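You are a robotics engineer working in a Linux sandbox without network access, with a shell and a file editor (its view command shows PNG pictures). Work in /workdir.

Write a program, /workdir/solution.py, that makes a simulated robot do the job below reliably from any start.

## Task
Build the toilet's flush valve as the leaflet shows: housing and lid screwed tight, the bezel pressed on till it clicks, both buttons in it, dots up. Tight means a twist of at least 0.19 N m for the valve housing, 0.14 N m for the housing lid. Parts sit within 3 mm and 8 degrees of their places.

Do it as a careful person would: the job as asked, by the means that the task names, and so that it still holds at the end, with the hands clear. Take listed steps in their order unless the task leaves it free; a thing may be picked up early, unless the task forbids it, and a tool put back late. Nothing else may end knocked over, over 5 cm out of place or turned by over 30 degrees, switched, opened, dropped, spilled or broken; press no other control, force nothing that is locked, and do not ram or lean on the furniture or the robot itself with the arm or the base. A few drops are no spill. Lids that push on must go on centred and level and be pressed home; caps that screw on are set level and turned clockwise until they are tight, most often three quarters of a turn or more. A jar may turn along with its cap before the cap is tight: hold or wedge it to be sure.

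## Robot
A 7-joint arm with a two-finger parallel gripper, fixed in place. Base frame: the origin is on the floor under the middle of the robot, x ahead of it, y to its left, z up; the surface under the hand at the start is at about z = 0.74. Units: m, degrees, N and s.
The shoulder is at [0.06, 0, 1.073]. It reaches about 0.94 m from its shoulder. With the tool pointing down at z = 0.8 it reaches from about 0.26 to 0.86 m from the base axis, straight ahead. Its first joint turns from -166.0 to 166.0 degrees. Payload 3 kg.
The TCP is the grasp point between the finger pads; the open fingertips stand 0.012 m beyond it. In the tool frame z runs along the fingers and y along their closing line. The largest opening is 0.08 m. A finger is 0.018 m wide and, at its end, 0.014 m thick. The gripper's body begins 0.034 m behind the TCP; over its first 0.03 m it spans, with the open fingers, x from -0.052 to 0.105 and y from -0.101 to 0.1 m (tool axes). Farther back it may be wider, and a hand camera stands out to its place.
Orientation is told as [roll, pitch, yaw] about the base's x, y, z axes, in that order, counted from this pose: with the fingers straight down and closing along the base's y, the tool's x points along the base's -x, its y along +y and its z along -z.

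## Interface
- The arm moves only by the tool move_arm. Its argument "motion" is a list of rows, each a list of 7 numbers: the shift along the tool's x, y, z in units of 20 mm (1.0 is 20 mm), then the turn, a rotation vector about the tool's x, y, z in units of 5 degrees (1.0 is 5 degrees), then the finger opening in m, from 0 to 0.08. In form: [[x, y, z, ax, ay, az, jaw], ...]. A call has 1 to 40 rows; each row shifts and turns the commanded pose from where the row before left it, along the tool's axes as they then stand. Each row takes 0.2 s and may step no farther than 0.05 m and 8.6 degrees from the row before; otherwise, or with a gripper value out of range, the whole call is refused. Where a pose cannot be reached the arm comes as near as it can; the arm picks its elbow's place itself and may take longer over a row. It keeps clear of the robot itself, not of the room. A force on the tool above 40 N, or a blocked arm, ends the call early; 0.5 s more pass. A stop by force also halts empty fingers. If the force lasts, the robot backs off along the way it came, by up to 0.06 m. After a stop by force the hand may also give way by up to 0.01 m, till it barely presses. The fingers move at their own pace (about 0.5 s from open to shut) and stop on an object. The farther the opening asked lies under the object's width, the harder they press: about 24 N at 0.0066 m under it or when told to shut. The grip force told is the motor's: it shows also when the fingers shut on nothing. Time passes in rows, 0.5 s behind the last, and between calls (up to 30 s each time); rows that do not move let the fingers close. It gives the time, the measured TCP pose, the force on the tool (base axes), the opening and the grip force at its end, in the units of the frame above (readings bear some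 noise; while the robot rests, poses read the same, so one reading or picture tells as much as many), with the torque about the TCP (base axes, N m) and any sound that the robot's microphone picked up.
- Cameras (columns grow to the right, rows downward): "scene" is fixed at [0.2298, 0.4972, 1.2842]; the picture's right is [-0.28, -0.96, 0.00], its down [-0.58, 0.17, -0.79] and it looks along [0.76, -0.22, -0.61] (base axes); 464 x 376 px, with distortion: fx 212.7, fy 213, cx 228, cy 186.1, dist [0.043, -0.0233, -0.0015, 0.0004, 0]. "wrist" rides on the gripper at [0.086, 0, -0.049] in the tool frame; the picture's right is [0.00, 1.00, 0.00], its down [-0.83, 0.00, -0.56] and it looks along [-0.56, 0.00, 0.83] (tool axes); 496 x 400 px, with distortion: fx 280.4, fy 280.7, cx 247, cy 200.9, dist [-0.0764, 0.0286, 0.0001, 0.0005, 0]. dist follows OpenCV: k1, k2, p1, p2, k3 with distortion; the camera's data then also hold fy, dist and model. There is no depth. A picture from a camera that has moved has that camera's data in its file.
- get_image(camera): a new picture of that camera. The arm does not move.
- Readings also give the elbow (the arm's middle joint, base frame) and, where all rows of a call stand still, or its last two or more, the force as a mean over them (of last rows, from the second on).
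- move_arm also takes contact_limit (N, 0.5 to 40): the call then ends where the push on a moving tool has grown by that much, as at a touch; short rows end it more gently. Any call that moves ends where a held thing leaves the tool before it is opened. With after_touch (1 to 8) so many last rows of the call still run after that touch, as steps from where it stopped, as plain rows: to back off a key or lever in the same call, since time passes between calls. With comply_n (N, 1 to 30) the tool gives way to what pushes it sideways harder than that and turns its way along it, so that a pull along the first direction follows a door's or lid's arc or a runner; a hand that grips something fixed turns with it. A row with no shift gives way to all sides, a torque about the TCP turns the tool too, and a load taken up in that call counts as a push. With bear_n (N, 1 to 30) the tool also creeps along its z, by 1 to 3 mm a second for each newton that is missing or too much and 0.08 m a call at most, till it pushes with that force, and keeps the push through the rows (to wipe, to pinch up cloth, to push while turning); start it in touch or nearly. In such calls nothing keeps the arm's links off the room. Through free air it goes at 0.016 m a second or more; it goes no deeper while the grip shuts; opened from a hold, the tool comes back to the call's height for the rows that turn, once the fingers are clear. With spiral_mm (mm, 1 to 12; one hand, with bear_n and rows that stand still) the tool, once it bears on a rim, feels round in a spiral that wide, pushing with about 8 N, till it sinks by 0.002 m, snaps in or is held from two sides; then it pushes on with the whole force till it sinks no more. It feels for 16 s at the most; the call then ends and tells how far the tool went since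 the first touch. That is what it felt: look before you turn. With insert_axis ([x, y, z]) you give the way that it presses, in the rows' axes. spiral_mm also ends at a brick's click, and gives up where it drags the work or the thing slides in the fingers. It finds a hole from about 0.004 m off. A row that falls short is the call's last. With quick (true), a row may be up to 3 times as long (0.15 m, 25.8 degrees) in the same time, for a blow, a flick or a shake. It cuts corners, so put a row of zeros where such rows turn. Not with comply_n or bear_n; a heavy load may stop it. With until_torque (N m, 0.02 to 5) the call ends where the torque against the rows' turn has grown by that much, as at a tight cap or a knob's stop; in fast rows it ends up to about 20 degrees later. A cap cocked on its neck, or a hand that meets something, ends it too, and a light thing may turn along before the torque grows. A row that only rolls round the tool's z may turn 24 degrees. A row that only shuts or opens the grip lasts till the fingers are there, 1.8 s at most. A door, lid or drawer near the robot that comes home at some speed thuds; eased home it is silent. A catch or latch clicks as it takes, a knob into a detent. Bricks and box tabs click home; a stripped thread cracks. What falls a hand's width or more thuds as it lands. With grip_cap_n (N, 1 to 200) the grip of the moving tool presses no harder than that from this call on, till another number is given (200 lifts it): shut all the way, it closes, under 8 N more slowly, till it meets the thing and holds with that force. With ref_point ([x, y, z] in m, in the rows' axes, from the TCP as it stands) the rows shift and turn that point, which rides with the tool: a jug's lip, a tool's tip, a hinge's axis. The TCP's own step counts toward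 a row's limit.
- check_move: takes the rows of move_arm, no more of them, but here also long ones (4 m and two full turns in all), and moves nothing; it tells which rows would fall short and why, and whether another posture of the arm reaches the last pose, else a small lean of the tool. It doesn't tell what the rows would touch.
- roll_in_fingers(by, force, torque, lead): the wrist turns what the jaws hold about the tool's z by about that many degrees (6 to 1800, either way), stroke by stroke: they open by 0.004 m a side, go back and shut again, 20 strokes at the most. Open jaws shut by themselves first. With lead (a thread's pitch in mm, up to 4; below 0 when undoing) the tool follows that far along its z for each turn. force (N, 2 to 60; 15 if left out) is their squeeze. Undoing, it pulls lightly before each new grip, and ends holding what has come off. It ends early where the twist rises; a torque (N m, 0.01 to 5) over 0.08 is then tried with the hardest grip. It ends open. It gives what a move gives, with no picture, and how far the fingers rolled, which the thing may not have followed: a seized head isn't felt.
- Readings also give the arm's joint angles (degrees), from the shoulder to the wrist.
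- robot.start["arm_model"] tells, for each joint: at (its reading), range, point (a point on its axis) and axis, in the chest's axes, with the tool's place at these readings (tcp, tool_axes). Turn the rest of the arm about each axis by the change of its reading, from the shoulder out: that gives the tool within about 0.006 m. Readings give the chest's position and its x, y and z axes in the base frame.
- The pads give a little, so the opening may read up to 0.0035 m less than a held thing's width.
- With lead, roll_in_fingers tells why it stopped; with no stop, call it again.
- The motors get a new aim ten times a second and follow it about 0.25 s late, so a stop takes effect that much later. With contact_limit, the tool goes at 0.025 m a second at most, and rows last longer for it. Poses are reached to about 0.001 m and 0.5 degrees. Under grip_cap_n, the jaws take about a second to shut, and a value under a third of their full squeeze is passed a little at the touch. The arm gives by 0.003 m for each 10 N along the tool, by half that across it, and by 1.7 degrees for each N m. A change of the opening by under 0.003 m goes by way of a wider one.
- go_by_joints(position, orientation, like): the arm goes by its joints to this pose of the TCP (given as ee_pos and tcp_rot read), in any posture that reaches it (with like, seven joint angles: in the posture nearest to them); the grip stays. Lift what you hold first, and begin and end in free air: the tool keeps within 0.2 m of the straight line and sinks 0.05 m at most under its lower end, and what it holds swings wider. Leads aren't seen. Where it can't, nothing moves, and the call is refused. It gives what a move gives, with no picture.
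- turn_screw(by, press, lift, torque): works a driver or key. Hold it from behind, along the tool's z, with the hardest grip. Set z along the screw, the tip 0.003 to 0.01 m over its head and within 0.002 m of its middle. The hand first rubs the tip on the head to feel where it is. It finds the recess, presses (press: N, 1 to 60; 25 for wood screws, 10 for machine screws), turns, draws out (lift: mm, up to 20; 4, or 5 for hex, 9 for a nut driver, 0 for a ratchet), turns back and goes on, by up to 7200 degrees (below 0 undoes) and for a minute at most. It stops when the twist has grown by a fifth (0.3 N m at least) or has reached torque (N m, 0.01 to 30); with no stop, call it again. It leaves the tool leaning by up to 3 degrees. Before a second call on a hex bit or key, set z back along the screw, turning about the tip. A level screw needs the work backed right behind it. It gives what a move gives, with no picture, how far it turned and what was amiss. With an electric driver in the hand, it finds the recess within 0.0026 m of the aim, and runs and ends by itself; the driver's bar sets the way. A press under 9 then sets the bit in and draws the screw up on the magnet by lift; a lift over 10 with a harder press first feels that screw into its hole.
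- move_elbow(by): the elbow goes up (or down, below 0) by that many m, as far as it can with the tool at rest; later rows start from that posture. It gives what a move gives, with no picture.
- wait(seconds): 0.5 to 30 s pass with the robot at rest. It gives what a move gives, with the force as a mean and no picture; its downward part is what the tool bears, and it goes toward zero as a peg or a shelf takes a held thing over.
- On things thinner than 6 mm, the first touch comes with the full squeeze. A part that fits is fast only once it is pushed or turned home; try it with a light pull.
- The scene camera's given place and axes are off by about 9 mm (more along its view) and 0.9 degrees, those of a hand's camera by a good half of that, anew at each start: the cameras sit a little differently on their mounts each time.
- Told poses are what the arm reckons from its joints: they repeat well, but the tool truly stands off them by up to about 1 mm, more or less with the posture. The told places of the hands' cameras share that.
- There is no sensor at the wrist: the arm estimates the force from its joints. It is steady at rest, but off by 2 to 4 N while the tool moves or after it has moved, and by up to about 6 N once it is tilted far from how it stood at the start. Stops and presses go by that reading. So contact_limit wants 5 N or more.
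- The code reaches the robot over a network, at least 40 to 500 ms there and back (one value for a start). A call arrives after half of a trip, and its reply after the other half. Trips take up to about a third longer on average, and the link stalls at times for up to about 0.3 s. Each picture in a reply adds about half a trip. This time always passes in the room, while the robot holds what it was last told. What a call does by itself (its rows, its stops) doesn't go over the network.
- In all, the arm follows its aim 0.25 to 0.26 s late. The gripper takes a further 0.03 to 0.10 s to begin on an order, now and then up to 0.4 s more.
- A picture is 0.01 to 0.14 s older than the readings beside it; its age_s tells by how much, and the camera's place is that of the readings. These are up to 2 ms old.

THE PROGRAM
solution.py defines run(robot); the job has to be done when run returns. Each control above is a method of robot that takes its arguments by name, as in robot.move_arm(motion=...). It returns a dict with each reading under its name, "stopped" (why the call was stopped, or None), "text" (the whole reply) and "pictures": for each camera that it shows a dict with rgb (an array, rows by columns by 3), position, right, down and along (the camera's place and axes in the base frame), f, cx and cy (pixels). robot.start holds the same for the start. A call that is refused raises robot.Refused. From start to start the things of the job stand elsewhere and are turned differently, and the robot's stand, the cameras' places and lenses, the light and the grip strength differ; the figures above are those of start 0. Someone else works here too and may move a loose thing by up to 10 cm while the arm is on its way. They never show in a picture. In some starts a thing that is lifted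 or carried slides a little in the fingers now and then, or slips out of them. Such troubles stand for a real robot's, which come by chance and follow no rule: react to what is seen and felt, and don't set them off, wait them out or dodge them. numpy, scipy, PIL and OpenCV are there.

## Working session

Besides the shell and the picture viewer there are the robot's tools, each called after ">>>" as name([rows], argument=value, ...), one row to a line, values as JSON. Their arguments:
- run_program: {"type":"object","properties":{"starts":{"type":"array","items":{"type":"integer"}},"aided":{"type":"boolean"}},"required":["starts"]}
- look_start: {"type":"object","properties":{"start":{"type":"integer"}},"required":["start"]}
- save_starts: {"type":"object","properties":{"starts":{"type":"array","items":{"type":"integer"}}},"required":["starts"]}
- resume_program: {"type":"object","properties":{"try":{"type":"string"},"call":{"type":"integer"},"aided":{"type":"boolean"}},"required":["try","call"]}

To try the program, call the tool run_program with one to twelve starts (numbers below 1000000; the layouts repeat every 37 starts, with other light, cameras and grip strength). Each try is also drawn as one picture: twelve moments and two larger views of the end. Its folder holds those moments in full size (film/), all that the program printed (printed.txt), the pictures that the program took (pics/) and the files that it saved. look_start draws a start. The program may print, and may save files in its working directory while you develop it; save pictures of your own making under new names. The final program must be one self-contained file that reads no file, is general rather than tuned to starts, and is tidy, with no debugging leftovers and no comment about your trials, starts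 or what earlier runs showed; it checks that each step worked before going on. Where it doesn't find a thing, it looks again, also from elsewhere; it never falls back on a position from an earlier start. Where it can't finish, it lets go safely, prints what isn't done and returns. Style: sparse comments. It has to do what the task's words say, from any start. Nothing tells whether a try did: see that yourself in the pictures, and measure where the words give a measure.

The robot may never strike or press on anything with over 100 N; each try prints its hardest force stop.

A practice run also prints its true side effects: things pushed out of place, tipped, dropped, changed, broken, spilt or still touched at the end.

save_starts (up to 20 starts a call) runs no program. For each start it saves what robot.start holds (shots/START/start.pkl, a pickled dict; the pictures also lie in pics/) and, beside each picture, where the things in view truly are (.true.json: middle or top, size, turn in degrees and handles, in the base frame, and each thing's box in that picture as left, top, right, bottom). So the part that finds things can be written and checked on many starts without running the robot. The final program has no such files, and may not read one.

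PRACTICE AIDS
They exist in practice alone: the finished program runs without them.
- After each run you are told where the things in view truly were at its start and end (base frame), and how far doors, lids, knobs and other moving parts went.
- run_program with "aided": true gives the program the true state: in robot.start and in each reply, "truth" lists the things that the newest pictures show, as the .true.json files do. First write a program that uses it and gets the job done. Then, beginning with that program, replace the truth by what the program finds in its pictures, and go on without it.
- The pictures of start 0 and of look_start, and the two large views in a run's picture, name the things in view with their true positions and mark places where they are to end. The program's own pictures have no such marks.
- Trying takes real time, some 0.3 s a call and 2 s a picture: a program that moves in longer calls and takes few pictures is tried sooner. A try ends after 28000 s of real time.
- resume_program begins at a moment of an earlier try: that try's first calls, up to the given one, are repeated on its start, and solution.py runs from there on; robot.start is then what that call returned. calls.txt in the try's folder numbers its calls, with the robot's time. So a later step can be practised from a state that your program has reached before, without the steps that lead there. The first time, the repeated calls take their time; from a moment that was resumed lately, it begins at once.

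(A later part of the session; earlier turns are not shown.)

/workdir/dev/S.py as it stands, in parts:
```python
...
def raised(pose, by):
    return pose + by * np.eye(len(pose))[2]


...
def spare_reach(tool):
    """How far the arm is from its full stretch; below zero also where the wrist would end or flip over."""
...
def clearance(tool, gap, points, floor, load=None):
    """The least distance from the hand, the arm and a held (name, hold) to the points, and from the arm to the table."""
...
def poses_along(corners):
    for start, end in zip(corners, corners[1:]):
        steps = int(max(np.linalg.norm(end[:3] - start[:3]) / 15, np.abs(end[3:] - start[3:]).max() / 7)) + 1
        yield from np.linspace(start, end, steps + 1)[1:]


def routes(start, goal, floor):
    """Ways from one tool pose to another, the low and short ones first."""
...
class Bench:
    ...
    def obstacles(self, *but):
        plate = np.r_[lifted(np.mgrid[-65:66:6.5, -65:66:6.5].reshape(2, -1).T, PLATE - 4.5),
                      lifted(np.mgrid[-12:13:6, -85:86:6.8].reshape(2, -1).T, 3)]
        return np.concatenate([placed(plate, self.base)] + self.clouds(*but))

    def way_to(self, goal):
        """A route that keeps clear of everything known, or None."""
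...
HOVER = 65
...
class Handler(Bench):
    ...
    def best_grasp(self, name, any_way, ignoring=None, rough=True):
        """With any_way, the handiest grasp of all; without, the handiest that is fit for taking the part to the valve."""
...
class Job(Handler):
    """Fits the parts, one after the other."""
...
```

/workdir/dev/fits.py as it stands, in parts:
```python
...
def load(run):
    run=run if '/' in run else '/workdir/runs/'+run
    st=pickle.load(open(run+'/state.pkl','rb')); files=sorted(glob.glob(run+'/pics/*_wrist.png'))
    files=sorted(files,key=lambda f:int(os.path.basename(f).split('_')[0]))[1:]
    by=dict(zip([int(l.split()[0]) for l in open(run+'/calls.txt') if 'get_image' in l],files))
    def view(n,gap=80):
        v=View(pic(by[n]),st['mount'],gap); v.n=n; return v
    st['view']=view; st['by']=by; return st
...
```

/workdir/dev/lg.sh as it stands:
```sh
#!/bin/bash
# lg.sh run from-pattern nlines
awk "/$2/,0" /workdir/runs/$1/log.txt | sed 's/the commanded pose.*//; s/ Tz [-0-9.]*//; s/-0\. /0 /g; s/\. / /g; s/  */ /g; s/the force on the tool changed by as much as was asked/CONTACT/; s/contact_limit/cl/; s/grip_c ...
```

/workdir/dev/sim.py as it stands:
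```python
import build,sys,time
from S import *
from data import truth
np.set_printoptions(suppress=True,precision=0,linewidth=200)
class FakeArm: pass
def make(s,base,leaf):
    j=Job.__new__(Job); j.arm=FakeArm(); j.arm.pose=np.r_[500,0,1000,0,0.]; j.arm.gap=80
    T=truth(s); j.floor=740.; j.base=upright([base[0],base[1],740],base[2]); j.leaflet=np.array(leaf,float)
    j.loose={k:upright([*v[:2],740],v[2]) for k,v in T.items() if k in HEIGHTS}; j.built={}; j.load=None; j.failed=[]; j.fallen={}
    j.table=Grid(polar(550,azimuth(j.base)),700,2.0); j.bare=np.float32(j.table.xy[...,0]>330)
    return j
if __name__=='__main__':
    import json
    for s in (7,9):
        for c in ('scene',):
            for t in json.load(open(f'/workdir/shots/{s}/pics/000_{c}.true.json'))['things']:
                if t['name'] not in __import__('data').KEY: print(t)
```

>>> run_program(starts=[12,24,35,32,20,44,41,38,39,46,60,66])

```text
start 12: the program ran to its end; ended at 734 s after 447 calls; force stops 0; side effects: none; picture: runs/024_start12/film.png
truly, at the start (base frame, m): seal washer middle [0.524, 0.141, 0.744], turned -140.0 degrees; overflow tube middle [0.738, -0.055, 0.784], turned -148.0 degrees; blue float middle [0.712, 0.267, 0.755], turned 25.0 degrees; green float middle [0.611, -0.025, 0.75], turned -75.0 degrees; large flush button middle [0.823, 0.133, 0.753], turned 78.0 degrees; small flush button middle [0.615, 0.133, 0.753], turned -63.0 degrees; valve housing middle [0.816, 0.212, 0.786], turned -154.0 degrees; housing lid middle [0.657, -0.14, 0.757], turned 175.0 degrees; button bezel middle [0.704, 0.545, 0.757], turned -148.0 degrees
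truly, at the end (base frame, m): seal washer middle [0.7, 0.1, 0.774], turned -138.0 degrees; overflow tube middle [0.701, 0.1, 0.822], turned -149.0 degrees; blue float middle [0.701, 0.1, 0.798], turned 27.0 degrees; green float middle [0.701, 0.1, 0.823], turned -74.0 degrees; large flush button middle [0.7, 0.09, 0.892], turned -90.0 degrees; small flush button middle [0.7, 0.116, 0.892], turned -90.0 degrees; valve housing middle [0.7, 0.1, 0.806], turned 24.0 degrees; housing lid middle [0.7, 0.1, 0.857], turned 177.0 degrees; button bezel middle [0.7, 0.1, 0.878], turned -90.0 degrees
The valve is built.

start 24: the program ran to its end; ended at 259 s after 92 calls; force stops 0; side effects: none; picture: runs/024_start24/film.png
truly, at the start (base frame, m): seal washer middle [0.908, 0.202, 0.744], turned 112.0 degrees; overflow tube middle [0.531, -0.015, 0.784], turned -109.0 degrees; blue float middle [0.587, 0.3, 0.755], turned 59.0 degrees; green float middle [0.726, -0.232, 0.75], turned 156.0 degrees; large flush button middle [0.567, -0.151, 0.753], turned 129.0 degrees; small flush button middle [0.544, 0.18, 0.753], turned -66.0 degrees; valve housing middle [0.635, 0.408, 0.786], turned 87.0 degrees; housing lid middle [0.766, -0.093, 0.757], turned 62.0 degrees; button bezel middle [0.568, 0.062, 0.757], turned 115.0 degrees
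truly, at the end (base frame, m): seal washer middle [0.908, 0.202, 0.744], turned 112.0 degrees; overflow tube middle [0.531, -0.015, 0.784], turned -109.0 degrees; blue float middle [0.587, 0.3, 0.755], turned 59.0 degrees; green float middle [0.726, -0.232, 0.75], turned 156.0 degrees; large flush button middle [0.567, -0.151, 0.753], turned 129.0 degrees; small flush button middle [0.544, 0.18, 0.753], turned -66.0 degrees; valve housing middle [0.635, 0.408, 0.786], turned 87.0 degrees; housing lid middle [0.766, -0.093, 0.757], turned 62.0 degrees; button bezel middle [0.568, 0.062, 0.757], turned 115.0 degrees
#49 the washer could not be gripped
#55 the washer could not be gripped
#61 the washer could not be gripped
#67 the washer could not be gripped
#73 the washer could not be gripped
#79 the washer could not be gripped
#85 the washer could not be gripped
#91 the washer could not be gripped
#91 the washer could not be gripped
Stopped: the washer could not be gripped. Not fitted: washer, tube, blue, green, housing, lid, bezel, small, large.

start 35: the program ran to its end; ended at 424 s after 257 calls; force stops 0; side effects: none; picture: runs/024_start35/film.png
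truly, at the start (base frame, m): seal washer middle [0.549, 0.069, 0.744], turned -178.0 degrees; overflow tube middle [0.534, -0.109, 0.784], turned 118.0 degrees; blue float middle [0.695, 0.276, 0.755], turned -38.0 degrees; green float middle [0.82, 0.038, 0.75], turned 4.0 degrees; large flush button middle [0.696, -0.19, 0.753], turned -55.0 degrees; small flush button middle [0.77, 0.209, 0.753], turned -78.0 degrees; valve housing middle [0.842, 0.159, 0.786], turned 75.0 degrees; housing lid middle [0.904, -0.227, 0.757], turned 156.0 degrees; button bezel middle [0.593, 0.273, 0.757], turned 173.0 degrees
truly, at the end (base frame, m): seal washer middle [0.7, 0.05, 0.774], turned -177.0 degrees; overflow tube middle [0.7, 0.05, 0.822], turned 117.0 degrees; blue float middle [0.701, 0.05, 0.798], turned -37.0 degrees; green float middle [0.701, 0.05, 0.823], turned 5.0 degrees; large flush button middle [0.696, -0.19, 0.753], turned -55.0 degrees; small flush button middle [0.77, 0.209, 0.753], turned -78.0 degrees; valve housing middle [0.7, 0.05, 0.806], turned -88.0 degrees; housing lid middle [0.97, -0.193, 0.757], turned 153.0 degrees; button bezel middle [0.593, 0.273, 0.757], turned 173.0 degrees
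#256 the lid is out of reach
#256 the lid is out of reach
#256 the lid is out of reach
#256 the lid is out of reach
#256 the lid is out of reach
#256 the lid is out of reach
#256 the lid is out of reach
#256 the lid is out of reach
#256 the lid is out of reach
Stopped: the lid is out of reach. Not fitted: lid, bezel, small, large.

start 32: the program ran to its end; ended at 746 s after 455 calls; force stops 0; side effects: none; picture: runs/024_start32/film.png
truly, at the start (base frame, m): seal washer middle [0.436, 0.296, 0.744], turned 99.0 degrees; overflow tube middle [0.558, -0.051, 0.784], turned -176.0 degrees; blue float middle [0.558, 0.244, 0.755], turned 166.0 degrees; green float middle [0.432, -0.087, 0.75], turned 57.0 degrees; large flush button middle [0.595, -0.246, 0.753], turned 42.0 degrees; small flush button middle [0.598, 0.51, 0.753], turned -49.0 degrees; valve housing middle [0.714, 0.292, 0.786], turned -101.0 degrees; housing lid middle [0.455, 0.13, 0.757], turned -38.0 degrees; button bezel middle [0.625, 0.356, 0.757], turned -112.0 degrees
truly, at the end (base frame, m): seal washer middle [0.6, 0.1, 0.774], turned 102.0 degrees; blue float middle [0.6, 0.1, 0.798], turned 165.0 degrees; green float middle [0.6, 0.1, 0.823], turned 56.0 degrees; large flush button middle [0.6, 0.09, 0.892], turned -90.0 degrees; small flush button middle [0.6, 0.115, 0.892], turned -89.0 degrees; valve housing middle [0.6, 0.1, 0.806], turned 81.0 degrees; housing lid middle [0.6, 0.1, 0.857], turned -35.0 degrees; button bezel middle [0.6, 0.1, 0.878], turned -90.0 degrees
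The valve is built.

start 20: the program ran to its end; ended at 849 s after 540 calls; force stops 0; side effects: none; picture: runs/024_start20/film.png
truly, at the start (base frame, m): seal washer middle [0.496, 0.317, 0.744], turned 1.0 degrees; overflow tube middle [0.62, 0.067, 0.784], turned -9.0 degrees; blue float middle [0.632, 0.398, 0.755], turned 87.0 degrees; green float middle [0.482, 0.125, 0.75], turned -143.0 degrees; large flush button middle [0.732, 0.197, 0.753], turned -145.0 degrees; small flush button middle [0.475, 0.191, 0.753], turned -179.0 degrees; valve housing middle [0.707, 0.372, 0.786], turned -79.0 degrees; housing lid middle [0.51, -0.069, 0.757], turned -28.0 degrees; button bezel middle [0.396, 0.392, 0.757], turned -120.0 degrees
truly, at the end (base frame, m): seal washer middle [0.6, 0.199, 0.774], turned -10.0 degrees; blue float middle [0.6, 0.2, 0.798], turned 87.0 degrees; green float middle [0.6, 0.2, 0.823], turned -144.0 degrees; large flush button middle [0.6, 0.19, 0.892], turned -90.0 degrees; small flush button middle [0.6, 0.215, 0.892], turned -89.0 degrees; valve housing middle [0.6, 0.2, 0.806], turned 50.0 degrees; housing lid middle [0.6, 0.2, 0.857], turned -29.0 degrees; button bezel middle [0.6, 0.2, 0.878], turned -90.0 degrees
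#183 the housing slipped out
#332 the large slipped out
The valve is built.

start 44: the program ran to its end; ended at 629 s after 442 calls; force stops 0; side effects: none; picture: runs/024_start44/film.png
truly, at the start (base frame, m): seal washer middle [0.708, 0.45, 0.744], turned 68.0 degrees; overflow tube middle [0.404, 0.218, 0.784], turned 106.0 degrees; blue float middle [0.626, 0.331, 0.755], turned 149.0 degrees; green float middle [0.7, 0.08, 0.75], turned 82.0 degrees; large flush button middle [0.761, 0.105, 0.753], turned -30.0 degrees; small flush button middle [0.617, 0.569, 0.753], turned -130.0 degrees; valve housing middle [0.474, 0.302, 0.786], turned 38.0 degrees; housing lid middle [0.474, -0.121, 0.757], turned -72.0 degrees; button bezel middle [0.705, 0.316, 0.757], turned 7.0 degrees
truly, at the end (base frame, m): seal washer middle [0.6, 0.2, 0.774], turned 84.0 degrees; blue float middle [0.6, 0.201, 0.798], turned 137.0 degrees; green float middle [0.6, 0.2, 0.823], turned 80.0 degrees; large flush button middle [0.6, 0.19, 0.892], turned -89.0 degrees; small flush button middle [0.6, 0.216, 0.892], turned -90.0 degrees; valve housing middle [0.6, 0.2, 0.806], turned -148.0 degrees; housing lid middle [0.6, 0.2, 0.857], turned -70.0 degrees; button bezel middle [0.6, 0.2, 0.878], turned -90.0 degrees
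The valve is built.

start 41: the program ran to its end; ended at 660 s after 438 calls; force stops 0; side effects: none; picture: runs/024_start41/film.png
truly, at the start (base frame, m): seal washer middle [0.508, 0.317, 0.744], turned -15.0 degrees; overflow tube middle [0.547, 0.421, 0.784], turned -130.0 degrees; blue float middle [0.638, 0.422, 0.755], turned -142.0 degrees; green float middle [0.509, 0.134, 0.75], turned 74.0 degrees; large flush button middle [0.736, -0.032, 0.753], turned 114.0 degrees; small flush button middle [0.659, 0.603, 0.753], turned 70.0 degrees; valve housing middle [0.763, 0.343, 0.786], turned -69.0 degrees; housing lid middle [0.542, -0.078, 0.757], turned -86.0 degrees; button bezel middle [0.624, 0.532, 0.757], turned -97.0 degrees
truly, at the end (base frame, m): seal washer middle [0.6, 0.25, 0.774], turned -20.0 degrees; blue float middle [0.6, 0.251, 0.798], turned -143.0 degrees; green float middle [0.6, 0.251, 0.823], turned 72.0 degrees; large flush button middle [0.6, 0.24, 0.892], turned -89.0 degrees; small flush button middle [0.599, 0.265, 0.892], turned -90.0 degrees; valve housing middle [0.6, 0.25, 0.806], turned 110.0 degrees; housing lid middle [0.6, 0.25, 0.857], turned -87.0 degrees; button bezel middle [0.6, 0.25, 0.878], turned -89.0 degrees
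The valve is built.

start 38: the program ran to its end; ended at 643 s after 428 calls; force stops 0; side effects: none; picture: runs/024_start38/film.png
truly, at the start (base frame, m): seal washer middle [0.471, 0.228, 0.744], turned -152.0 degrees; overflow tube middle [0.698, -0.116, 0.784], turned -83.0 degrees; blue float middle [0.429, 0.32, 0.755], turned -129.0 degrees; green float middle [0.728, 0.054, 0.75], turned -13.0 degrees; large flush button middle [0.597, -0.214, 0.753], turned -151.0 degrees; small flush button middle [0.638, 0.219, 0.753], turned 178.0 degrees; valve housing middle [0.379, 0.14, 0.786], turned 13.0 degrees; housing lid middle [0.545, -0.116, 0.757], turned -160.0 degrees; button bezel middle [0.578, 0.226, 0.757], turned -11.0 degrees
truly, at the end (base frame, m): seal washer middle [0.6, 0.101, 0.774], turned -151.0 degrees; blue float middle [0.6, 0.101, 0.798], turned -129.0 degrees; green float middle [0.6, 0.101, 0.823], turned -12.0 degrees; large flush button middle [0.6, 0.09, 0.892], turned -90.0 degrees; small flush button middle [0.6, 0.115, 0.892], turned -90.0 degrees; valve housing middle [0.6, 0.1, 0.806], turned -165.0 degrees; housing lid middle [0.6, 0.1, 0.857], turned -161.0 degrees; button bezel middle [0.6, 0.1, 0.878], turned -90.0 degrees
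The valve is built.

start 39: the program ran to its end; ended at 596 s after 429 calls; force stops 0; side effects: none; picture: runs/024_start39/film.png
truly, at the start (base frame, m): seal washer middle [0.721, 0.498, 0.744], turned 104.0 degrees; overflow tube middle [0.61, -0.036, 0.784], turned -15.0 degrees; blue float middle [0.672, 0.269, 0.755], turned -107.0 degrees; green float middle [0.546, -0.178, 0.75], turned 15.0 degrees; large flush button middle [0.587, -0.102, 0.753], turned -102.0 degrees; small flush button middle [0.712, 0.394, 0.753], turned -165.0 degrees; valve housing middle [0.491, -0.008, 0.786], turned 145.0 degrees; housing lid middle [0.458, 0.224, 0.757], turned 149.0 degrees; button bezel middle [0.687, 0.134, 0.757], turned 19.0 degrees; leaflet middle [0.882, -0.006, 0.873], turned -94.0 degrees
truly, at the end (base frame, m): seal washer middle [0.601, 0.1, 0.774], turned 122.0 degrees; blue float middle [0.6, 0.1, 0.798], turned -106.0 degrees; green float middle [0.601, 0.1, 0.823], turned 15.0 degrees; large flush button middle [0.6, 0.09, 0.892], turned -91.0 degrees; small flush button middle [0.601, 0.115, 0.892], turned -91.0 degrees; valve housing middle [0.6, 0.1, 0.806], turned -33.0 degrees; housing lid middle [0.6, 0.1, 0.857], turned 149.0 degrees; button bezel middle [0.6, 0.1, 0.878], turned -91.0 degrees
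The valve is built.

start 46: the program ran to its end; ended at 291 s after 137 calls; force stops 0; side effects: fv seal on the floor; picture: runs/024_start46/film.png
truly, at the start (base frame, m): seal washer middle [0.613, -0.06, 0.744], turned -80.0 degrees; overflow tube middle [0.433, 0.064, 0.784], turned -115.0 degrees; blue float middle [0.505, 0.09, 0.755], turned 103.0 degrees; green float middle [0.469, -0.141, 0.75], turned -11.0 degrees; large flush button middle [0.418, -0.224, 0.753], turned -29.0 degrees; small flush button middle [0.584, 0.28, 0.753], turned 59.0 degrees; valve housing middle [0.7, 0.271, 0.786], turned 137.0 degrees; housing lid middle [0.662, -0.257, 0.757], turned 61.0 degrees; button bezel middle [0.473, 0.316, 0.757], turned 130.0 degrees
truly, at the end (base frame, m): overflow tube middle [0.433, 0.064, 0.784], turned -115.0 degrees; blue float middle [0.505, 0.09, 0.755], turned 103.0 degrees; green float middle [0.469, -0.141, 0.75], turned -11.0 degrees; large flush button middle [0.418, -0.224, 0.753], turned -29.0 degrees; small flush button middle [0.584, 0.28, 0.753], turned 59.0 degrees; valve housing middle [0.7, 0.271, 0.786], turned 137.0 degrees; housing lid middle [0.662, -0.257, 0.757], turned 61.0 degrees; button bezel middle [0.473, 0.316, 0.757], turned 130.0 degrees
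#57 the washer slipped out
#136 the washer is not to be found
Stopped: the washer is not to be found. Not fitted: washer, tube, blue, green, housing, lid, bezel, small, large.

start 60: the program ran to its end; ended at 622 s after 441 calls; force stops 0; side effects: none; picture: runs/024_start60/film.png
truly, at the start (base frame, m): seal washer middle [0.468, 0.235, 0.744], turned 171.0 degrees; overflow tube middle [0.58, -0.14, 0.784], turned 126.0 degrees; blue float middle [0.623, 0.327, 0.755], turned 124.0 degrees; green float middle [0.672, -0.148, 0.75], turned -20.0 degrees; large flush button middle [0.463, 0.158, 0.753], turned -7.0 degrees; small flush button middle [0.567, 0.522, 0.753], turned -37.0 degrees; valve housing middle [0.594, 0.605, 0.786], turned 44.0 degrees; housing lid middle [0.622, 0.025, 0.757], turned 159.0 degrees; button bezel middle [0.832, 0.426, 0.757], turned -39.0 degrees
truly, at the end (base frame, m): seal washer middle [0.6, 0.2, 0.774], turned 171.0 degrees; blue float middle [0.6, 0.2, 0.798], turned 124.0 degrees; green float middle [0.6, 0.201, 0.823], turned -21.0 degrees; large flush button middle [0.6, 0.191, 0.892], turned -90.0 degrees; small flush button middle [0.6, 0.215, 0.892], turned -89.0 degrees; valve housing middle [0.6, 0.2, 0.806], turned -134.0 degrees; housing lid middle [0.6, 0.2, 0.857], turned 156.0 degrees; button bezel middle [0.6, 0.2, 0.878], turned -90.0 degrees
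The valve is built.

start 66: the program ran to its end; ended at 819 s after 460 calls; force stops 0; side effects: none; picture: runs/024_start66/film.png
truly, at the start (base frame, m): seal washer middle [0.489, 0.055, 0.744], turned 104.0 degrees; overflow tube middle [0.436, 0.238, 0.784], turned -22.0 degrees; blue float middle [0.474, 0.385, 0.755], turned -152.0 degrees; green float middle [0.7, -0.035, 0.75], turned 89.0 degrees; large flush button middle [0.626, -0.025, 0.753], turned 65.0 degrees; small flush button middle [0.704, 0.608, 0.753], turned 179.0 degrees; valve housing middle [0.678, 0.478, 0.786], turned -168.0 degrees; housing lid middle [0.463, -0.078, 0.757], turned -82.0 degrees; button bezel middle [0.683, 0.307, 0.757], turned 134.0 degrees
truly, at the end (base frame, m): seal washer middle [0.599, 0.15, 0.774], turned 103.0 degrees; blue float middle [0.6, 0.15, 0.798], turned -154.0 degrees; green float middle [0.6, 0.149, 0.823], turned 88.0 degrees; large flush button middle [0.6, 0.14, 0.892], turned -90.0 degrees; small flush button middle [0.6, 0.165, 0.892], turned -90.0 degrees; valve housing middle [0.6, 0.15, 0.806], turned 9.0 degrees; housing lid middle [0.6, 0.15, 0.857], turned -80.0 degrees; button bezel middle [0.6, 0.15, 0.878], turned -90.0 degrees
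The valve is built.
```

```bash
cd /workdir; dev/lg.sh 024_start24 "base .[0-9 ]" 40 220; echo ------; dev/lg.sh 024_start46 "> add washer" 60 220
```

```text
 base [699.72 48.87 740.81 0 0 -0.32] leaflet [892 -84 8.67] mount [ 3.7 -3.71 -5.9 0.12 -0.02 0.42] cpu 51.881949069
> add washer 
> tidy_up 
> put_on washer 
 grasp 0 [531 -16 814 28 0.] True [ 0 0 -28.]
 grasp 0 [587 299 770 60 0.] True [ 0 0 -60.]
 grasp 0 [ 726 -233 760 11 0.] True [ 0 0 -11.]
 grasp 0 [635 407 821 65 0.] True [ 0 0 -65.]
 grasp 0 [765 -95 754 32 0.] True [ 0 0 -32.]
 grasp 0 [568 61 772 37 0.] True [ 0 0 78.]
 grasp 0 [546 175 770 -66 0.] True [ 0 0 360.]
 grasp 0 [ 571 -158 770 130 0.] True [0 0 0.]
> pick washer 
> pick washer {'any_way': True}
 grasp 32 [908 200 757 153 50.] True [ 0 0 -153.]
 #44 t=100 stay {'cap': 200} [695.6 60.6 912.4] [ 0 15 -85.] F [ 2 0 1.] gap 59.2 0.1 
 grasp 57 [908 200 757 153 50.] True [ 0 0 -153.]
 #45 t=104 stay {'cap': 200} [695.6 60.6 912.4] [ 0 15 -85.] F [ 2 0 1.] gap 59.2 0.0 
 grasp 82 [908 200 757 153 50.] True [ 0 0 -153.]
 #46 t=107 stay {'cap': 200} [695.6 60.6 912.4] [ 0 15 -85.] F [ 2 0 1.] gap 59.2 0.0 
 grasp 107 [908 200 757 153 50.] True [ 0 0 -153.]
 #47 t=111 stay {'cap': 200} [695.6 60.6 912.4] [ 0 15 -85.] F [ 2 0 2.] gap 59.2 0.0 
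 grasp 132 [908 200 757 153 50.] True [ 0 0 -153.]
 #48 t=115 stay {'cap': 200} [695.6 60.6 912.4] [ 0 15 -85.] F [ 2 0 2.] gap 59.2 0.0 
 grasp 157 [908 200 757 153 50.] True [ 0 0 -153.]
 #49 t=118 stay {'cap': 200} [695.6 60.6 912.4] [ 0 15 -85.] F [ 2 0 2.] gap 59.2 0.0 
!! trouble the washer could not be gripped
> tidy_up 
> put_on washer 
 grasp 0 [531 -16 814 28 0.] True [ 0 0 -28.]
 grasp 0 [587 299 770 60 0.] True [ 0 0 -60.]
 grasp 0 [ 726 -233 760 11 0.] True [ 0 0 -11.]
 grasp 0 [635 407 821 65 0.] True [ 0 0 -65.]
 grasp 0 [765 -95 754 32 0.] True [ 0 0 -32.]
 grasp 0 [568 61 772 37 0.] True [ 0 0 78.]
 grasp 0 [546 175 770 -66 0.] True [ 0 0 360.]
 grasp 0 [ 571 -158 770 130 0.] True [0 0 0.]
> pick washer 
> pick washer {'any_way': True}
 grasp 182 [908 200 757 153 50.] True [ 0 0 -153.]
------
> add washer 
> tidy_up 
> put_on washer 
 grasp 0 [433 65 813 40 0.] True [ 0 0 -40.]
 grasp 2 [505 91 769 2 0.] True [ 0 0 -2.]
 grasp 0 [ 469 -140 759 11 0.] True [ 0 0 -11.]
 grasp 0 [699 272 820 53 0.] True [ 0 0 -53.]
 grasp 0 [ 662 -257 754 7 0.] True [ 0 0 -7.]
 grasp 0 [472 317 771 68 0.] True [ 0 0 62.]
 grasp 0 [586 285 769 59 0.] True [0 0 0.]
 grasp 0 [ 411 -220 769 -29 0.] True [ 0 0 360.]
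> pick washer 
 grasp 0 [613 -58 754 24 0.] True [ 0 0 -24.]
 #44 t=93 stay {'cap': 200} [590.1 111.6 912.4] [ 0 15 -79.] F [ 2 0 -0.] gap 59.0 0.0 
 #45 t=97 mv17 [614.1 -58.3 819.1] [0 0 24.] F [ 1 0 0.] gap 59.0 0.1 
 noticed washer[612.6 -58.7 0 ]
 #48 t=100 mv1 [612.8 -59 808.6] [0 0 24.] F [ 1 0 -0.] gap 59.0 0.1 
 #49 t=103 mv2 {'cl': 12} [613.3 -58.7 753.7] [ 0 0 24.] F [0 1 1.] gap 59.0 0.0 
 fit@close_on #51 ['washer'] d [ 0.07 0.17 0 0 0 0 ] q=0.70
 #52 t=105 mv1 {'cl': 12} [613.1 -58.2 753.7] [0 0 24.] F [ 0 0 0.] gap 59.0 0.1 
 #53 t=106 stay {'cap': 200} [613.2 -58.5 754 ] [0 0 24.] F [ 0 0 0.] gap 41.0 28.7 
 fit@close_on #55 ['washer'] d [-0.15 0.21 0.33 0 0 0 ] q=0.64
 fit@close_on #55 ['washer'] d [-0.14 0.21 0.32 0 0 0 ] q=0.64
 #56 t=109 mv2 [613.3 -59 773.7] [ 0 0 24.] F [ 1 0 0.] gap 41.0 28.7 
> insert washer 
 #57 t=112 mv10 [599.9 100 860.5] [0 0 26.] F [ 1 -1 1.] gap 0.0 18.3 
!! trouble the washer slipped out
> tidy_up 
 #58 t=113 stay {'cap': 200} [600.1 100.2 860.7] [0 0 26.] F [ 0 -1 1.] gap 80.0 0.1 
> search washer 
 #59 t=116 mv9 [ 580.9 96.4 1034 ] [0 22 11.] F [ 2 0 -0.] gap 80.0 0.1 heard: thud, thud
 #62 t=121 mv14 [ 603.8 82.6 1032.9] [ 0 22 101.] F [ 0 0 -0.] gap 80.0 0.0 
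 #65 t=125 mv14 [ 619.3 103.8 1033.4] [ 0 22 -169.] F [-1 -1 0.] gap 80.0 0.1 
 noticed tube[433.1 65.2 0 ] blue[504.9 90.9 0 ] green[ 469 -139.9 0 ] housing[699.4 272.1 0 ] bezel[472.6 317.3 129.9] small[583.7 280.5 60.3]
 leads
 noticed
> inspect washer 
 #68 t=142 mv8 [599.5 100.6 860.4] [ 0 0 -169.] F [ 0 -1 0.] gap 80.0 0.0 
 #71 t=147 mv15 [600.5 100.9 860 ] [ 0 0 91.] F [ 1 0 0.] gap 80.0 0.2 
 fit@inspect #73 ['washer'] d [ 0.09 -0.27 3.74 0 0 0 ] q=0.24
 fit@inspect #73 ['washer'] d [ 0.25 -0.34 -12.17 0 0 0 ] q=0.18
 fit@inspect #73 ['washer'] d [-0.01 -0.26 -9.89 0 0 0 ] q=0.13
 #74 t=151 mv13 [ 388.9 347.2 1030.4] [0 20 86.] F [ 1 0 -1.] gap 80.0 0.0 
 #77 t=156 mv12 [ 523.3 86.1 1033.4] [0 20 11.] F [ 1 0 -0.] gap 80.0 0.1 
 #80 t=160 mv12 [ 492.4 -204.4 1032 ] [ 0 20 -66.] F [ 2 0 0.] gap 80.0 0.0 
 #83 t=163 mv8 [ 701.9 -226.5 1025.5] [ 0 12 -20.] F [ 1 -1 0.] gap 80.0 0.0 
 #86 t=167 mv11 [ 728.7 125.3 1026.6] [0 12 11.] F [ 2 -1 -1.] gap 80.0 0.0 
 #89 t=171 mv10 [ 576.5 442.8 1026.2] [ 0 12 41.] F [ 0 0 -1.] gap 80.0 0.1 
 #92 t=178 mv25 [ 647.9 502.5 1033.3] [ 0 25 -140.] F [0 0 -1.] gap 80.0 0.1 
 #95 t=183 mv12 [ 821.9 142.3 1033.9] [ 0 25 -169.] F [ 0 0 -2.] gap 80.0 0.1 
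 #98 t=188 mv12 [ 790.8 -257.5 1032.9] [ 0 25 161.] F [ 0 0 -1.] gap 80.0 0.0 
 noticed tube[432.8 65.1 0 ] blue[504.5 90.6 0 ] green[ 468.8 -140 0 ] housing[698.9 271.8 0 ] lid[ 661.5 -256.6 0 ] bezel[472.1 316.8 129.6] small[583.3 280.8 59.2] large[ 417.1 -223.4 329.4]
 leads
 noticed
 #101 t=214 mv31 [ 238.5 -370.8 1024.5] [ 0 22 -64.] F [ 2 -1 0.] gap 80.0 0.0 
 #104 t=218 mv7 [ 380.3 -263.2 1023.9] [ 0 22 -39.] F [ 2 -1 -1.] gap 80.0 0.1 
 #107 t=221 mv7 [ 468.7 -66.9 1023.3] [ 0 22 -9.] F [ 3 0 -2.] gap 80.0 0.1 
 #110 t=225 mv9 [ 416 209.9 1023.9] [ 0 22 30.] F [ 2 -1 -2.] gap 80.0 0.1 
 #113 t=228 mv7 [ 262.2 359 1022.5] [0 22 61.] F [0 -1 -2.] gap 80.0 0.1 
 #116 t=231 mv7 [ 91.8 411.4 1024.2] [ 0 22 86.] F [ 1 0 -2.] gap 80.0 0.0 
```

```bash
cd /workdir; grep -n "base \[" runs/024_start35/log.txt; grep -n "noticed\|^> \|grasp\|studied" runs/024_start35/log.txt | cut -c1-250 | head -80
```

```text
18:    base [700.04  49.1  741.58   0.     0.    -0.12] leaflet [928.    96.     6.97] mount [ 4.66  2.82 -4.94  0.18  0.22 -0.05] cpu 52.347761767
1:> survey 
17:    noticed washer[549.2  68.2   0. ] tube[ 534.5 -109.6    0. ] blue[695.3 274.8   0. ] green[819.7  37.2   0. ] housing[842.3 158.4   0. ] lid[ 904.3 -227.9    0. ] bezel[592.7 272.2 173.4] small[770.5 208.3 281.8] large[ 696.2 -191.2  304.9]
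19:> add washer 
20:> tidy_up 
21:> put_on washer 
22:    grasp 0 [ 534. -110.  815.   17.    0.] True [  0.   0. -17.]
23:    grasp 0 [695. 275. 771.  53.   0.] True [  0.   0. -53.]
24:    grasp 0 [820.  37. 761.  33.   0.] True [  0.   0. -33.]
25:> pick housing {'any_way': True}
26:    grasp 3 [842. 158. 822.  41. -15.] True [  0.   0. -41.]
29:    noticed housing[842.  158.4   0. ] small[770.3 208.3 281.4]
38:> tidy_up 
39:> set_down 
40:    grasp 0 [580. 160. 822.  47.   0.] True [  0.   0. -31.]
48:> pick lid {'any_way': True}
49:    grasp 17 [ 904. -228.  758.  165.   40.] True [   0.    0. -165.]
52:    noticed lid[ 969.2 -193.9    0. ]
53:    grasp 0 [593. 272. 773.  57.   0.] True [  0.   0. 116.]
54:    grasp 0 [771. 203. 771. -79.   0.] True [  0.   0. 360.]
55:    grasp 0 [ 692. -185.  771.  -55.    0.] True [  0.   0. 360.]
56:> pick washer 
57:    grasp 0 [549.  68. 755.  33.   0.] True [  0.   0. -33.]
60:    noticed washer[549.   68.2   0. ]
69:> insert washer 
84:> inspect washer 
88:> add tube 
89:> tidy_up 
90:> put_on tube 
91:    grasp 0 [695. 275. 771.  53.   0.] True [  0.   0. -53.]
92:    grasp 0 [820.  37. 761.  33.   0.] True [  0.   0. -33.]
93:    grasp 0 [580. 160. 822.  47.   0.] True [  0.   0. -31.]
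94:> pick lid {'any_way': True}
95:    grasp 0 [593. 272. 773.  57.   0.] True [  0.   0. 116.]
96:    grasp 0 [771. 203. 771. -79.   0.] True [  0.   0. 360.]
97:    grasp 0 [ 692. -185.  771.  -55.    0.] True [  0.   0. 360.]
98:> pick tube 
99:    grasp 0 [ 534. -110.  815.   17.    0.] True [  0.   0. -17.]
102:    noticed tube[ 534.2 -109.4    0. ]
111:> insert tube 
136:> inspect tube 
140:> add blue 
141:> tidy_up 
142:> put_on blue 
143:    grasp 0 [820.  37. 761.  33.   0.] True [  0.   0. -33.]
144:    grasp 0 [580. 160. 822.  47.   0.] True [  0.   0. -31.]
145:> pick lid {'any_way': True}
146:    grasp 0 [593. 272. 773.  57.   0.] True [  0.   0. 116.]
147:    grasp 0 [771. 203. 771. -79.   0.] True [  0.   0. 360.]
148:    grasp 0 [ 692. -185.  771.  -55.    0.] True [  0.   0. 360.]
149:> pick blue 
150:    grasp 0 [695. 275. 771.  53.   0.] True [  0.   0. -53.]
153:    noticed blue[695.3 274.7   0. ] bezel[592.5 271.9 173.3] small[770.4 208.3 281.3]
162:> insert blue 
187:> inspect blue 
191:> add green 
192:> tidy_up 
193:> put_on green 
194:    grasp 0 [580. 160. 822.  47.   0.] True [  0.   0. -31.]
195:> pick lid {'any_way': True}
196:    grasp 0 [593. 272. 773.  57.   0.] True [  0.   0. 116.]
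197:    grasp 0 [771. 204. 771. -79.   0.] True [  0.   0. 360.]
198:    grasp 0 [ 692. -185.  771.  -55.    0.] True [  0.   0. 360.]
199:> pick green 
200:    grasp 0 [820.  37. 761.  33.   0.] True [  0.   0. -33.]
203:    noticed green[819.6  37.3   0. ]
212:> insert green 
227:> inspect green 
231:> add housing 
232:> tidy_up 
233:> put_on housing 
234:> pick lid {'any_way': True}
235:    grasp 0 [593. 272. 773.  57.   0.] True [  0.   0. 116.]
236:    grasp 0 [771. 204. 771. -79.   0.] True [  0.   0. 360.]
237:    grasp 0 [ 692. -185.  771.  -55.    0.] True [  0.   0. 360.]
238:> pick housing 
239:    grasp 0 [580. 160. 822.  47.   0.] True [  0.   0. -31.]
242:    noticed bezel[592.5 271.8 173.5] housing[579.8 160.    0. ]
251:> insert housing 
264:> screw housing 
294:> inspect housing 
```

View /workdir/runs/024_start46/film.png

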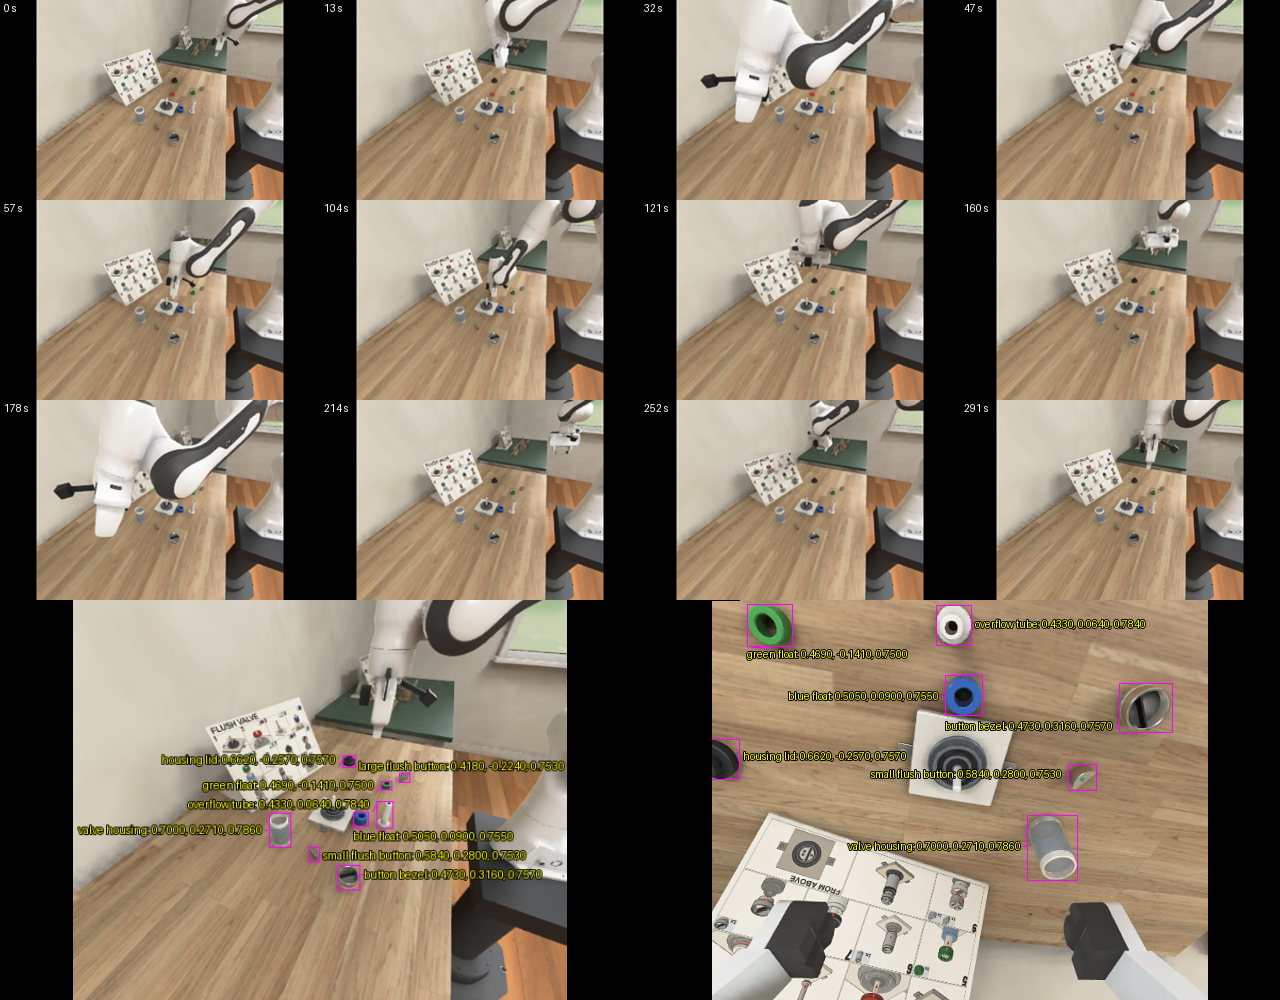

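```bash
cd /workdir/dev; pkill -f kin.py; cat kin.py; grep -c . /tmp/kjm.txt /tmp/kmd.txt; grep FAIL /tmp/kjm.txt /tmp/kmd.txt | cut -c1-260
```

```text
# kinematic whole-job check: perfect perception, planner as is
from sim import *
import pickle
from scipy.spatial import cKDTree
L=pickle.load(open('layouts.pkl','rb'))
class KArm:
    def __init__(s,j): s.pose=np.r_[500,0,1030,0,0.]; s.gap=s.jaw=80; s.j=j; s.reply={'stopped':None}
    def is_twisted(s): return False
    def raise_elbow(s): pass
    def move(s,*p,**k): s.pose=np.array(p[-1],float); return True
    def grip(s,o,cap=200): s.gap=s.jaw=min(o,80)
class K(Job):
    moved=None; drop=None
    def see_again(s,name):
        if s.moved==name:
            s.moved=None; p=s.loose[name].copy(); tree=cKDTree(s.obstacles(name)[:,:2])
            for _ in range(200):
                q=p[:2]+s.rng.uniform(40,100)*towards(s.rng.uniform(0,360))[:2]
                if tree.query(q)[0]>RADIUS[name]+10 and s.in_field(q) and np.linalg.norm(q-SHOULDER[:2])<880: s.loose[name][:2]=q; s.note.append(f'moved {name}{q}'); break
        return True
    def close_on(s,name,grasp):
        seen=told_from(s.arm.pose[3],name,s.loose.pop(name)); s.load,s.grasp=(name,hold_of(seen,s.arm.pose)),grasp; s.arm.gap=WIDTH[name] if grasp.square else grasp.jaw-14
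        s.room=min(s.room,clearance(s.arm.pose,grasp.jaw,s.obstacles(),740)); return True
    def look_at_hold(s): return None,held_pose(s.load[1],s.arm.pose)
    def study(s,name,place,earlier=()): s.loose[name]=s.last; return True
    def resting_pose(s,spot,tool): s.last=super().resting_pose(spot,tool); return s.last
    def set_down(s): s.note.append(s.load[0]+('' if s.grasp.square else '(r)')+f'{s.grasp.tool[4]:.0f}'); super().set_down()
    def insert(s,name):
        seat=s.seat(name); place=np.r_[seat[:2],740+HEIGHTS[name][0]+10]; ch=s.fitting_yaws(name,s.load[1])
        if not ch or not s.bring(raised(tool_for(s.load[1],place,ch[0]),12)): raise Trouble('no room to fit '+name)
        if s.drop==name:
            s.drop=None; s.load=None; tree=cKDTree(s.obstacles()); s.arm.pose[2]+=30
            while True:
                p=s.base[:3]+s.rng.uniform(55,200)*towards(s.rng.uniform(0,360)); tilt=s.rng.choice([0]+list(TIPPED[name]))
                if np.abs((p-s.base[:3])@part_axes(s.base)).max()<65: p=p+PLATE*UP
                pose=resting(name,p,s.rng.uniform(0,360),tilt)
                if tree.query(placed(SKIN[name],pose))[0].min()>4 and s.in_field(p[:2]): break
            s.loose[name]=pose; s.note.append(f'drop {name}{(p-s.base[:3])}{pose[3:5]}'); raise Trouble('slip')
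        s.arm.pose=tool_for(s.load[1],seat[:3],ch[0])
    def screw(s,*a): return True
    def inspect(s,name): return s.seat(name)
def go(s,seed,mode):
    j=make(s,*L[s]); j.__class__=K; j.arm=KArm(j); j.rng=np.random.default_rng([s,seed]); j.note=[]; j.room=99; t=time.time()
    if 'j' in mode:
        for name in ORDER: j.moved=name; j.see_again(name); j.loose[name][5]=j.rng.uniform(0,360)
        j.note=[]
    if 'm' in mode: j.moved=str(j.rng.choice(ORDER))
    if 'd' in mode: j.drop=str(j.rng.choice(ORDER[1:]))
    try:
        for name in ORDER: j.add(name)
        r='ok'
    except Trouble as e: r=f'FAIL {e} {j.loose.get(name)} base{j.base[:2]} leaf{j.leaflet}'
    print(s,seed,r,*j.note,f'room{j.room:.0f}',f'{time.time()-t:.0f}s',flush=True); return j
if __name__=='__main__':
    mode=sys.argv[1]
    for seed in range(int(sys.argv[2]),int(sys.argv[3])):
        for s in range(37): go(s,seed,mode)
/tmp/kjm.txt:74
/tmp/kmd.txt:74
/tmp/kmd.txt:4 0 FAIL the large is out of reach [545. 220. 764. 289.  90.   0.] base[601. 250.] leaf[836. 236.   3.] small(r)-25 moved bezel[694. 521.] drop large[-52. -42.  12.][289.  90.] room11 32s
/tmp/kmd.txt:16 0 FAIL the lid is out of reach [872. 249. 740.   0.   0.  67.] base[700. 200.] leaf[908. 276.   5.] blue30 green-25 moved housing[851. 220.] housing-15 drop lid[172.  49.   0.][0. 0.] room13 47s
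```

```bash
cd /workdir/dev; cat > k3.py <<'E'
import pickle,sys,time,numpy as np
import S
from S import *
np.set_printoptions(suppress=True,precision=1,linewidth=200)
st=pickle.load(open('/workdir/runs/024_start24/state.pkl','rb'))
j=Job.__new__(Job)
class A: pass
j.arm=A(); j.arm.pose=np.array([695.6,60.6,912.4,-85,15]); j.arm.gap=59.2
j.floor=st['floor'];j.base=st['base'];j.leaflet=st['leaflet'];j.loose=st['loose'];j.built={};j.load=None;j.failed=[]
g=j.best_grasp('washer',True); print(g)
goal=raised(g.tool,HOVER); pts=j.obstacles()
print('goal',clearance(goal,59.2,pts,j.floor),spare_reach(goal))
t=time.time()
r=j.way_to(goal); print(r,time.time()-t)
for k,route in enumerate(routes(j.arm.pose,goal,j.floor)):
    ps=list(poses_along([j.arm.pose]+route))
    a=[spare_reach(p) for p in ps]; b=[clearance(p,59.2,pts,j.floor) for p in ps]
    print(k,len(route),round(min(a),1),ps[int(np.argmin(a))],round(min(b),1),ps[int(np.argmin(b))])
E
python3 k3.py
```

```text
Grasp(cost=np.float64(31.758312101221485), tool=array([907.5, 200.4, 756.9, 153.3,  50. ]), jaw=59, square=True, rest=(0, 0, np.float64(-153.3038977681728)))
goal 19.774420040704268 14.39715654529391
None 0.8670804500579834
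0 3 -70.8 [816.7 140.5 912.4  51.2  35. ] 4.2 [828.8 148.5 912.4  64.8  37. ]
1 5 -1.0 [591.8  93.6 912.4 132.9  47. ] 17.9 [907.5 200.4 847.8 153.3  50. ]
2 3 -73.1 [816.7 140.5 942.4  51.2  35. ] 15.0 [834.9 152.5 942.4  71.6  38. ]
3 5 -1.0 [591.8  93.6 942.4 139.7  48. ] 18.1 [907.5 200.4 835.3 153.3  50. ]
4 3 -76.6 [816.7 140.5 972.4  51.2  35. ] 18.0 [907.5 200.4 849.3 153.3  50. ]
5 5 -1.0 [591.8  93.6 972.4 139.7  48. ] 18.0 [907.5 200.4 849.3 153.3  50. ]
6 3 -81.1 [ 816.7  140.5 1002.4   51.2   35. ] 17.9 [907.5 200.4 849.7 153.3  50. ]
7 5 -1.0 [ 591.8   93.6 1002.4  146.5   49. ] 17.9 [907.5 200.4 849.7 153.3  50. ]
8 3 -86.8 [ 816.7  140.5 1032.4   51.2   35. ] 17.8 [907.5 200.4 850.  153.3  50. ]
9 5 -1.0 [ 591.8   93.6 1032.4  146.5   49. ] 17.8 [907.5 200.4 850.  153.3  50. ]
10 3 -93.6 [ 810.7  136.5 1062.4   44.4   34. ] 17.7 [907.5 200.4 850.2 153.3  50. ]
11 5 -1.0 [ 591.8   93.6 1062.4  153.3   50. ] 17.7 [907.5 200.4 850.2 153.3  50. ]
12 3 -70.2 [816.7 140.5 902.1  51.2  35. ] 0.6 [828.8 148.5 901.   64.8  37. ]
13 3 -69.8 [816.7 140.5 891.7  51.2  35. ] 0.0 [828.8 148.5 889.7  64.8  37. ]
14 3 -69.5 [816.7 140.5 881.4  51.2  35. ] 0.0 [828.8 148.5 878.3  64.8  37. ]
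15 3 -69.4 [816.7 140.5 871.   51.2  35. ] 0.0 [822.8 144.5 869.   58.   36. ]
16 3 -69.3 [816.7 140.5 860.7  51.2  35. ] 0.0 [822.8 144.5 858.1  58.   36. ]
```

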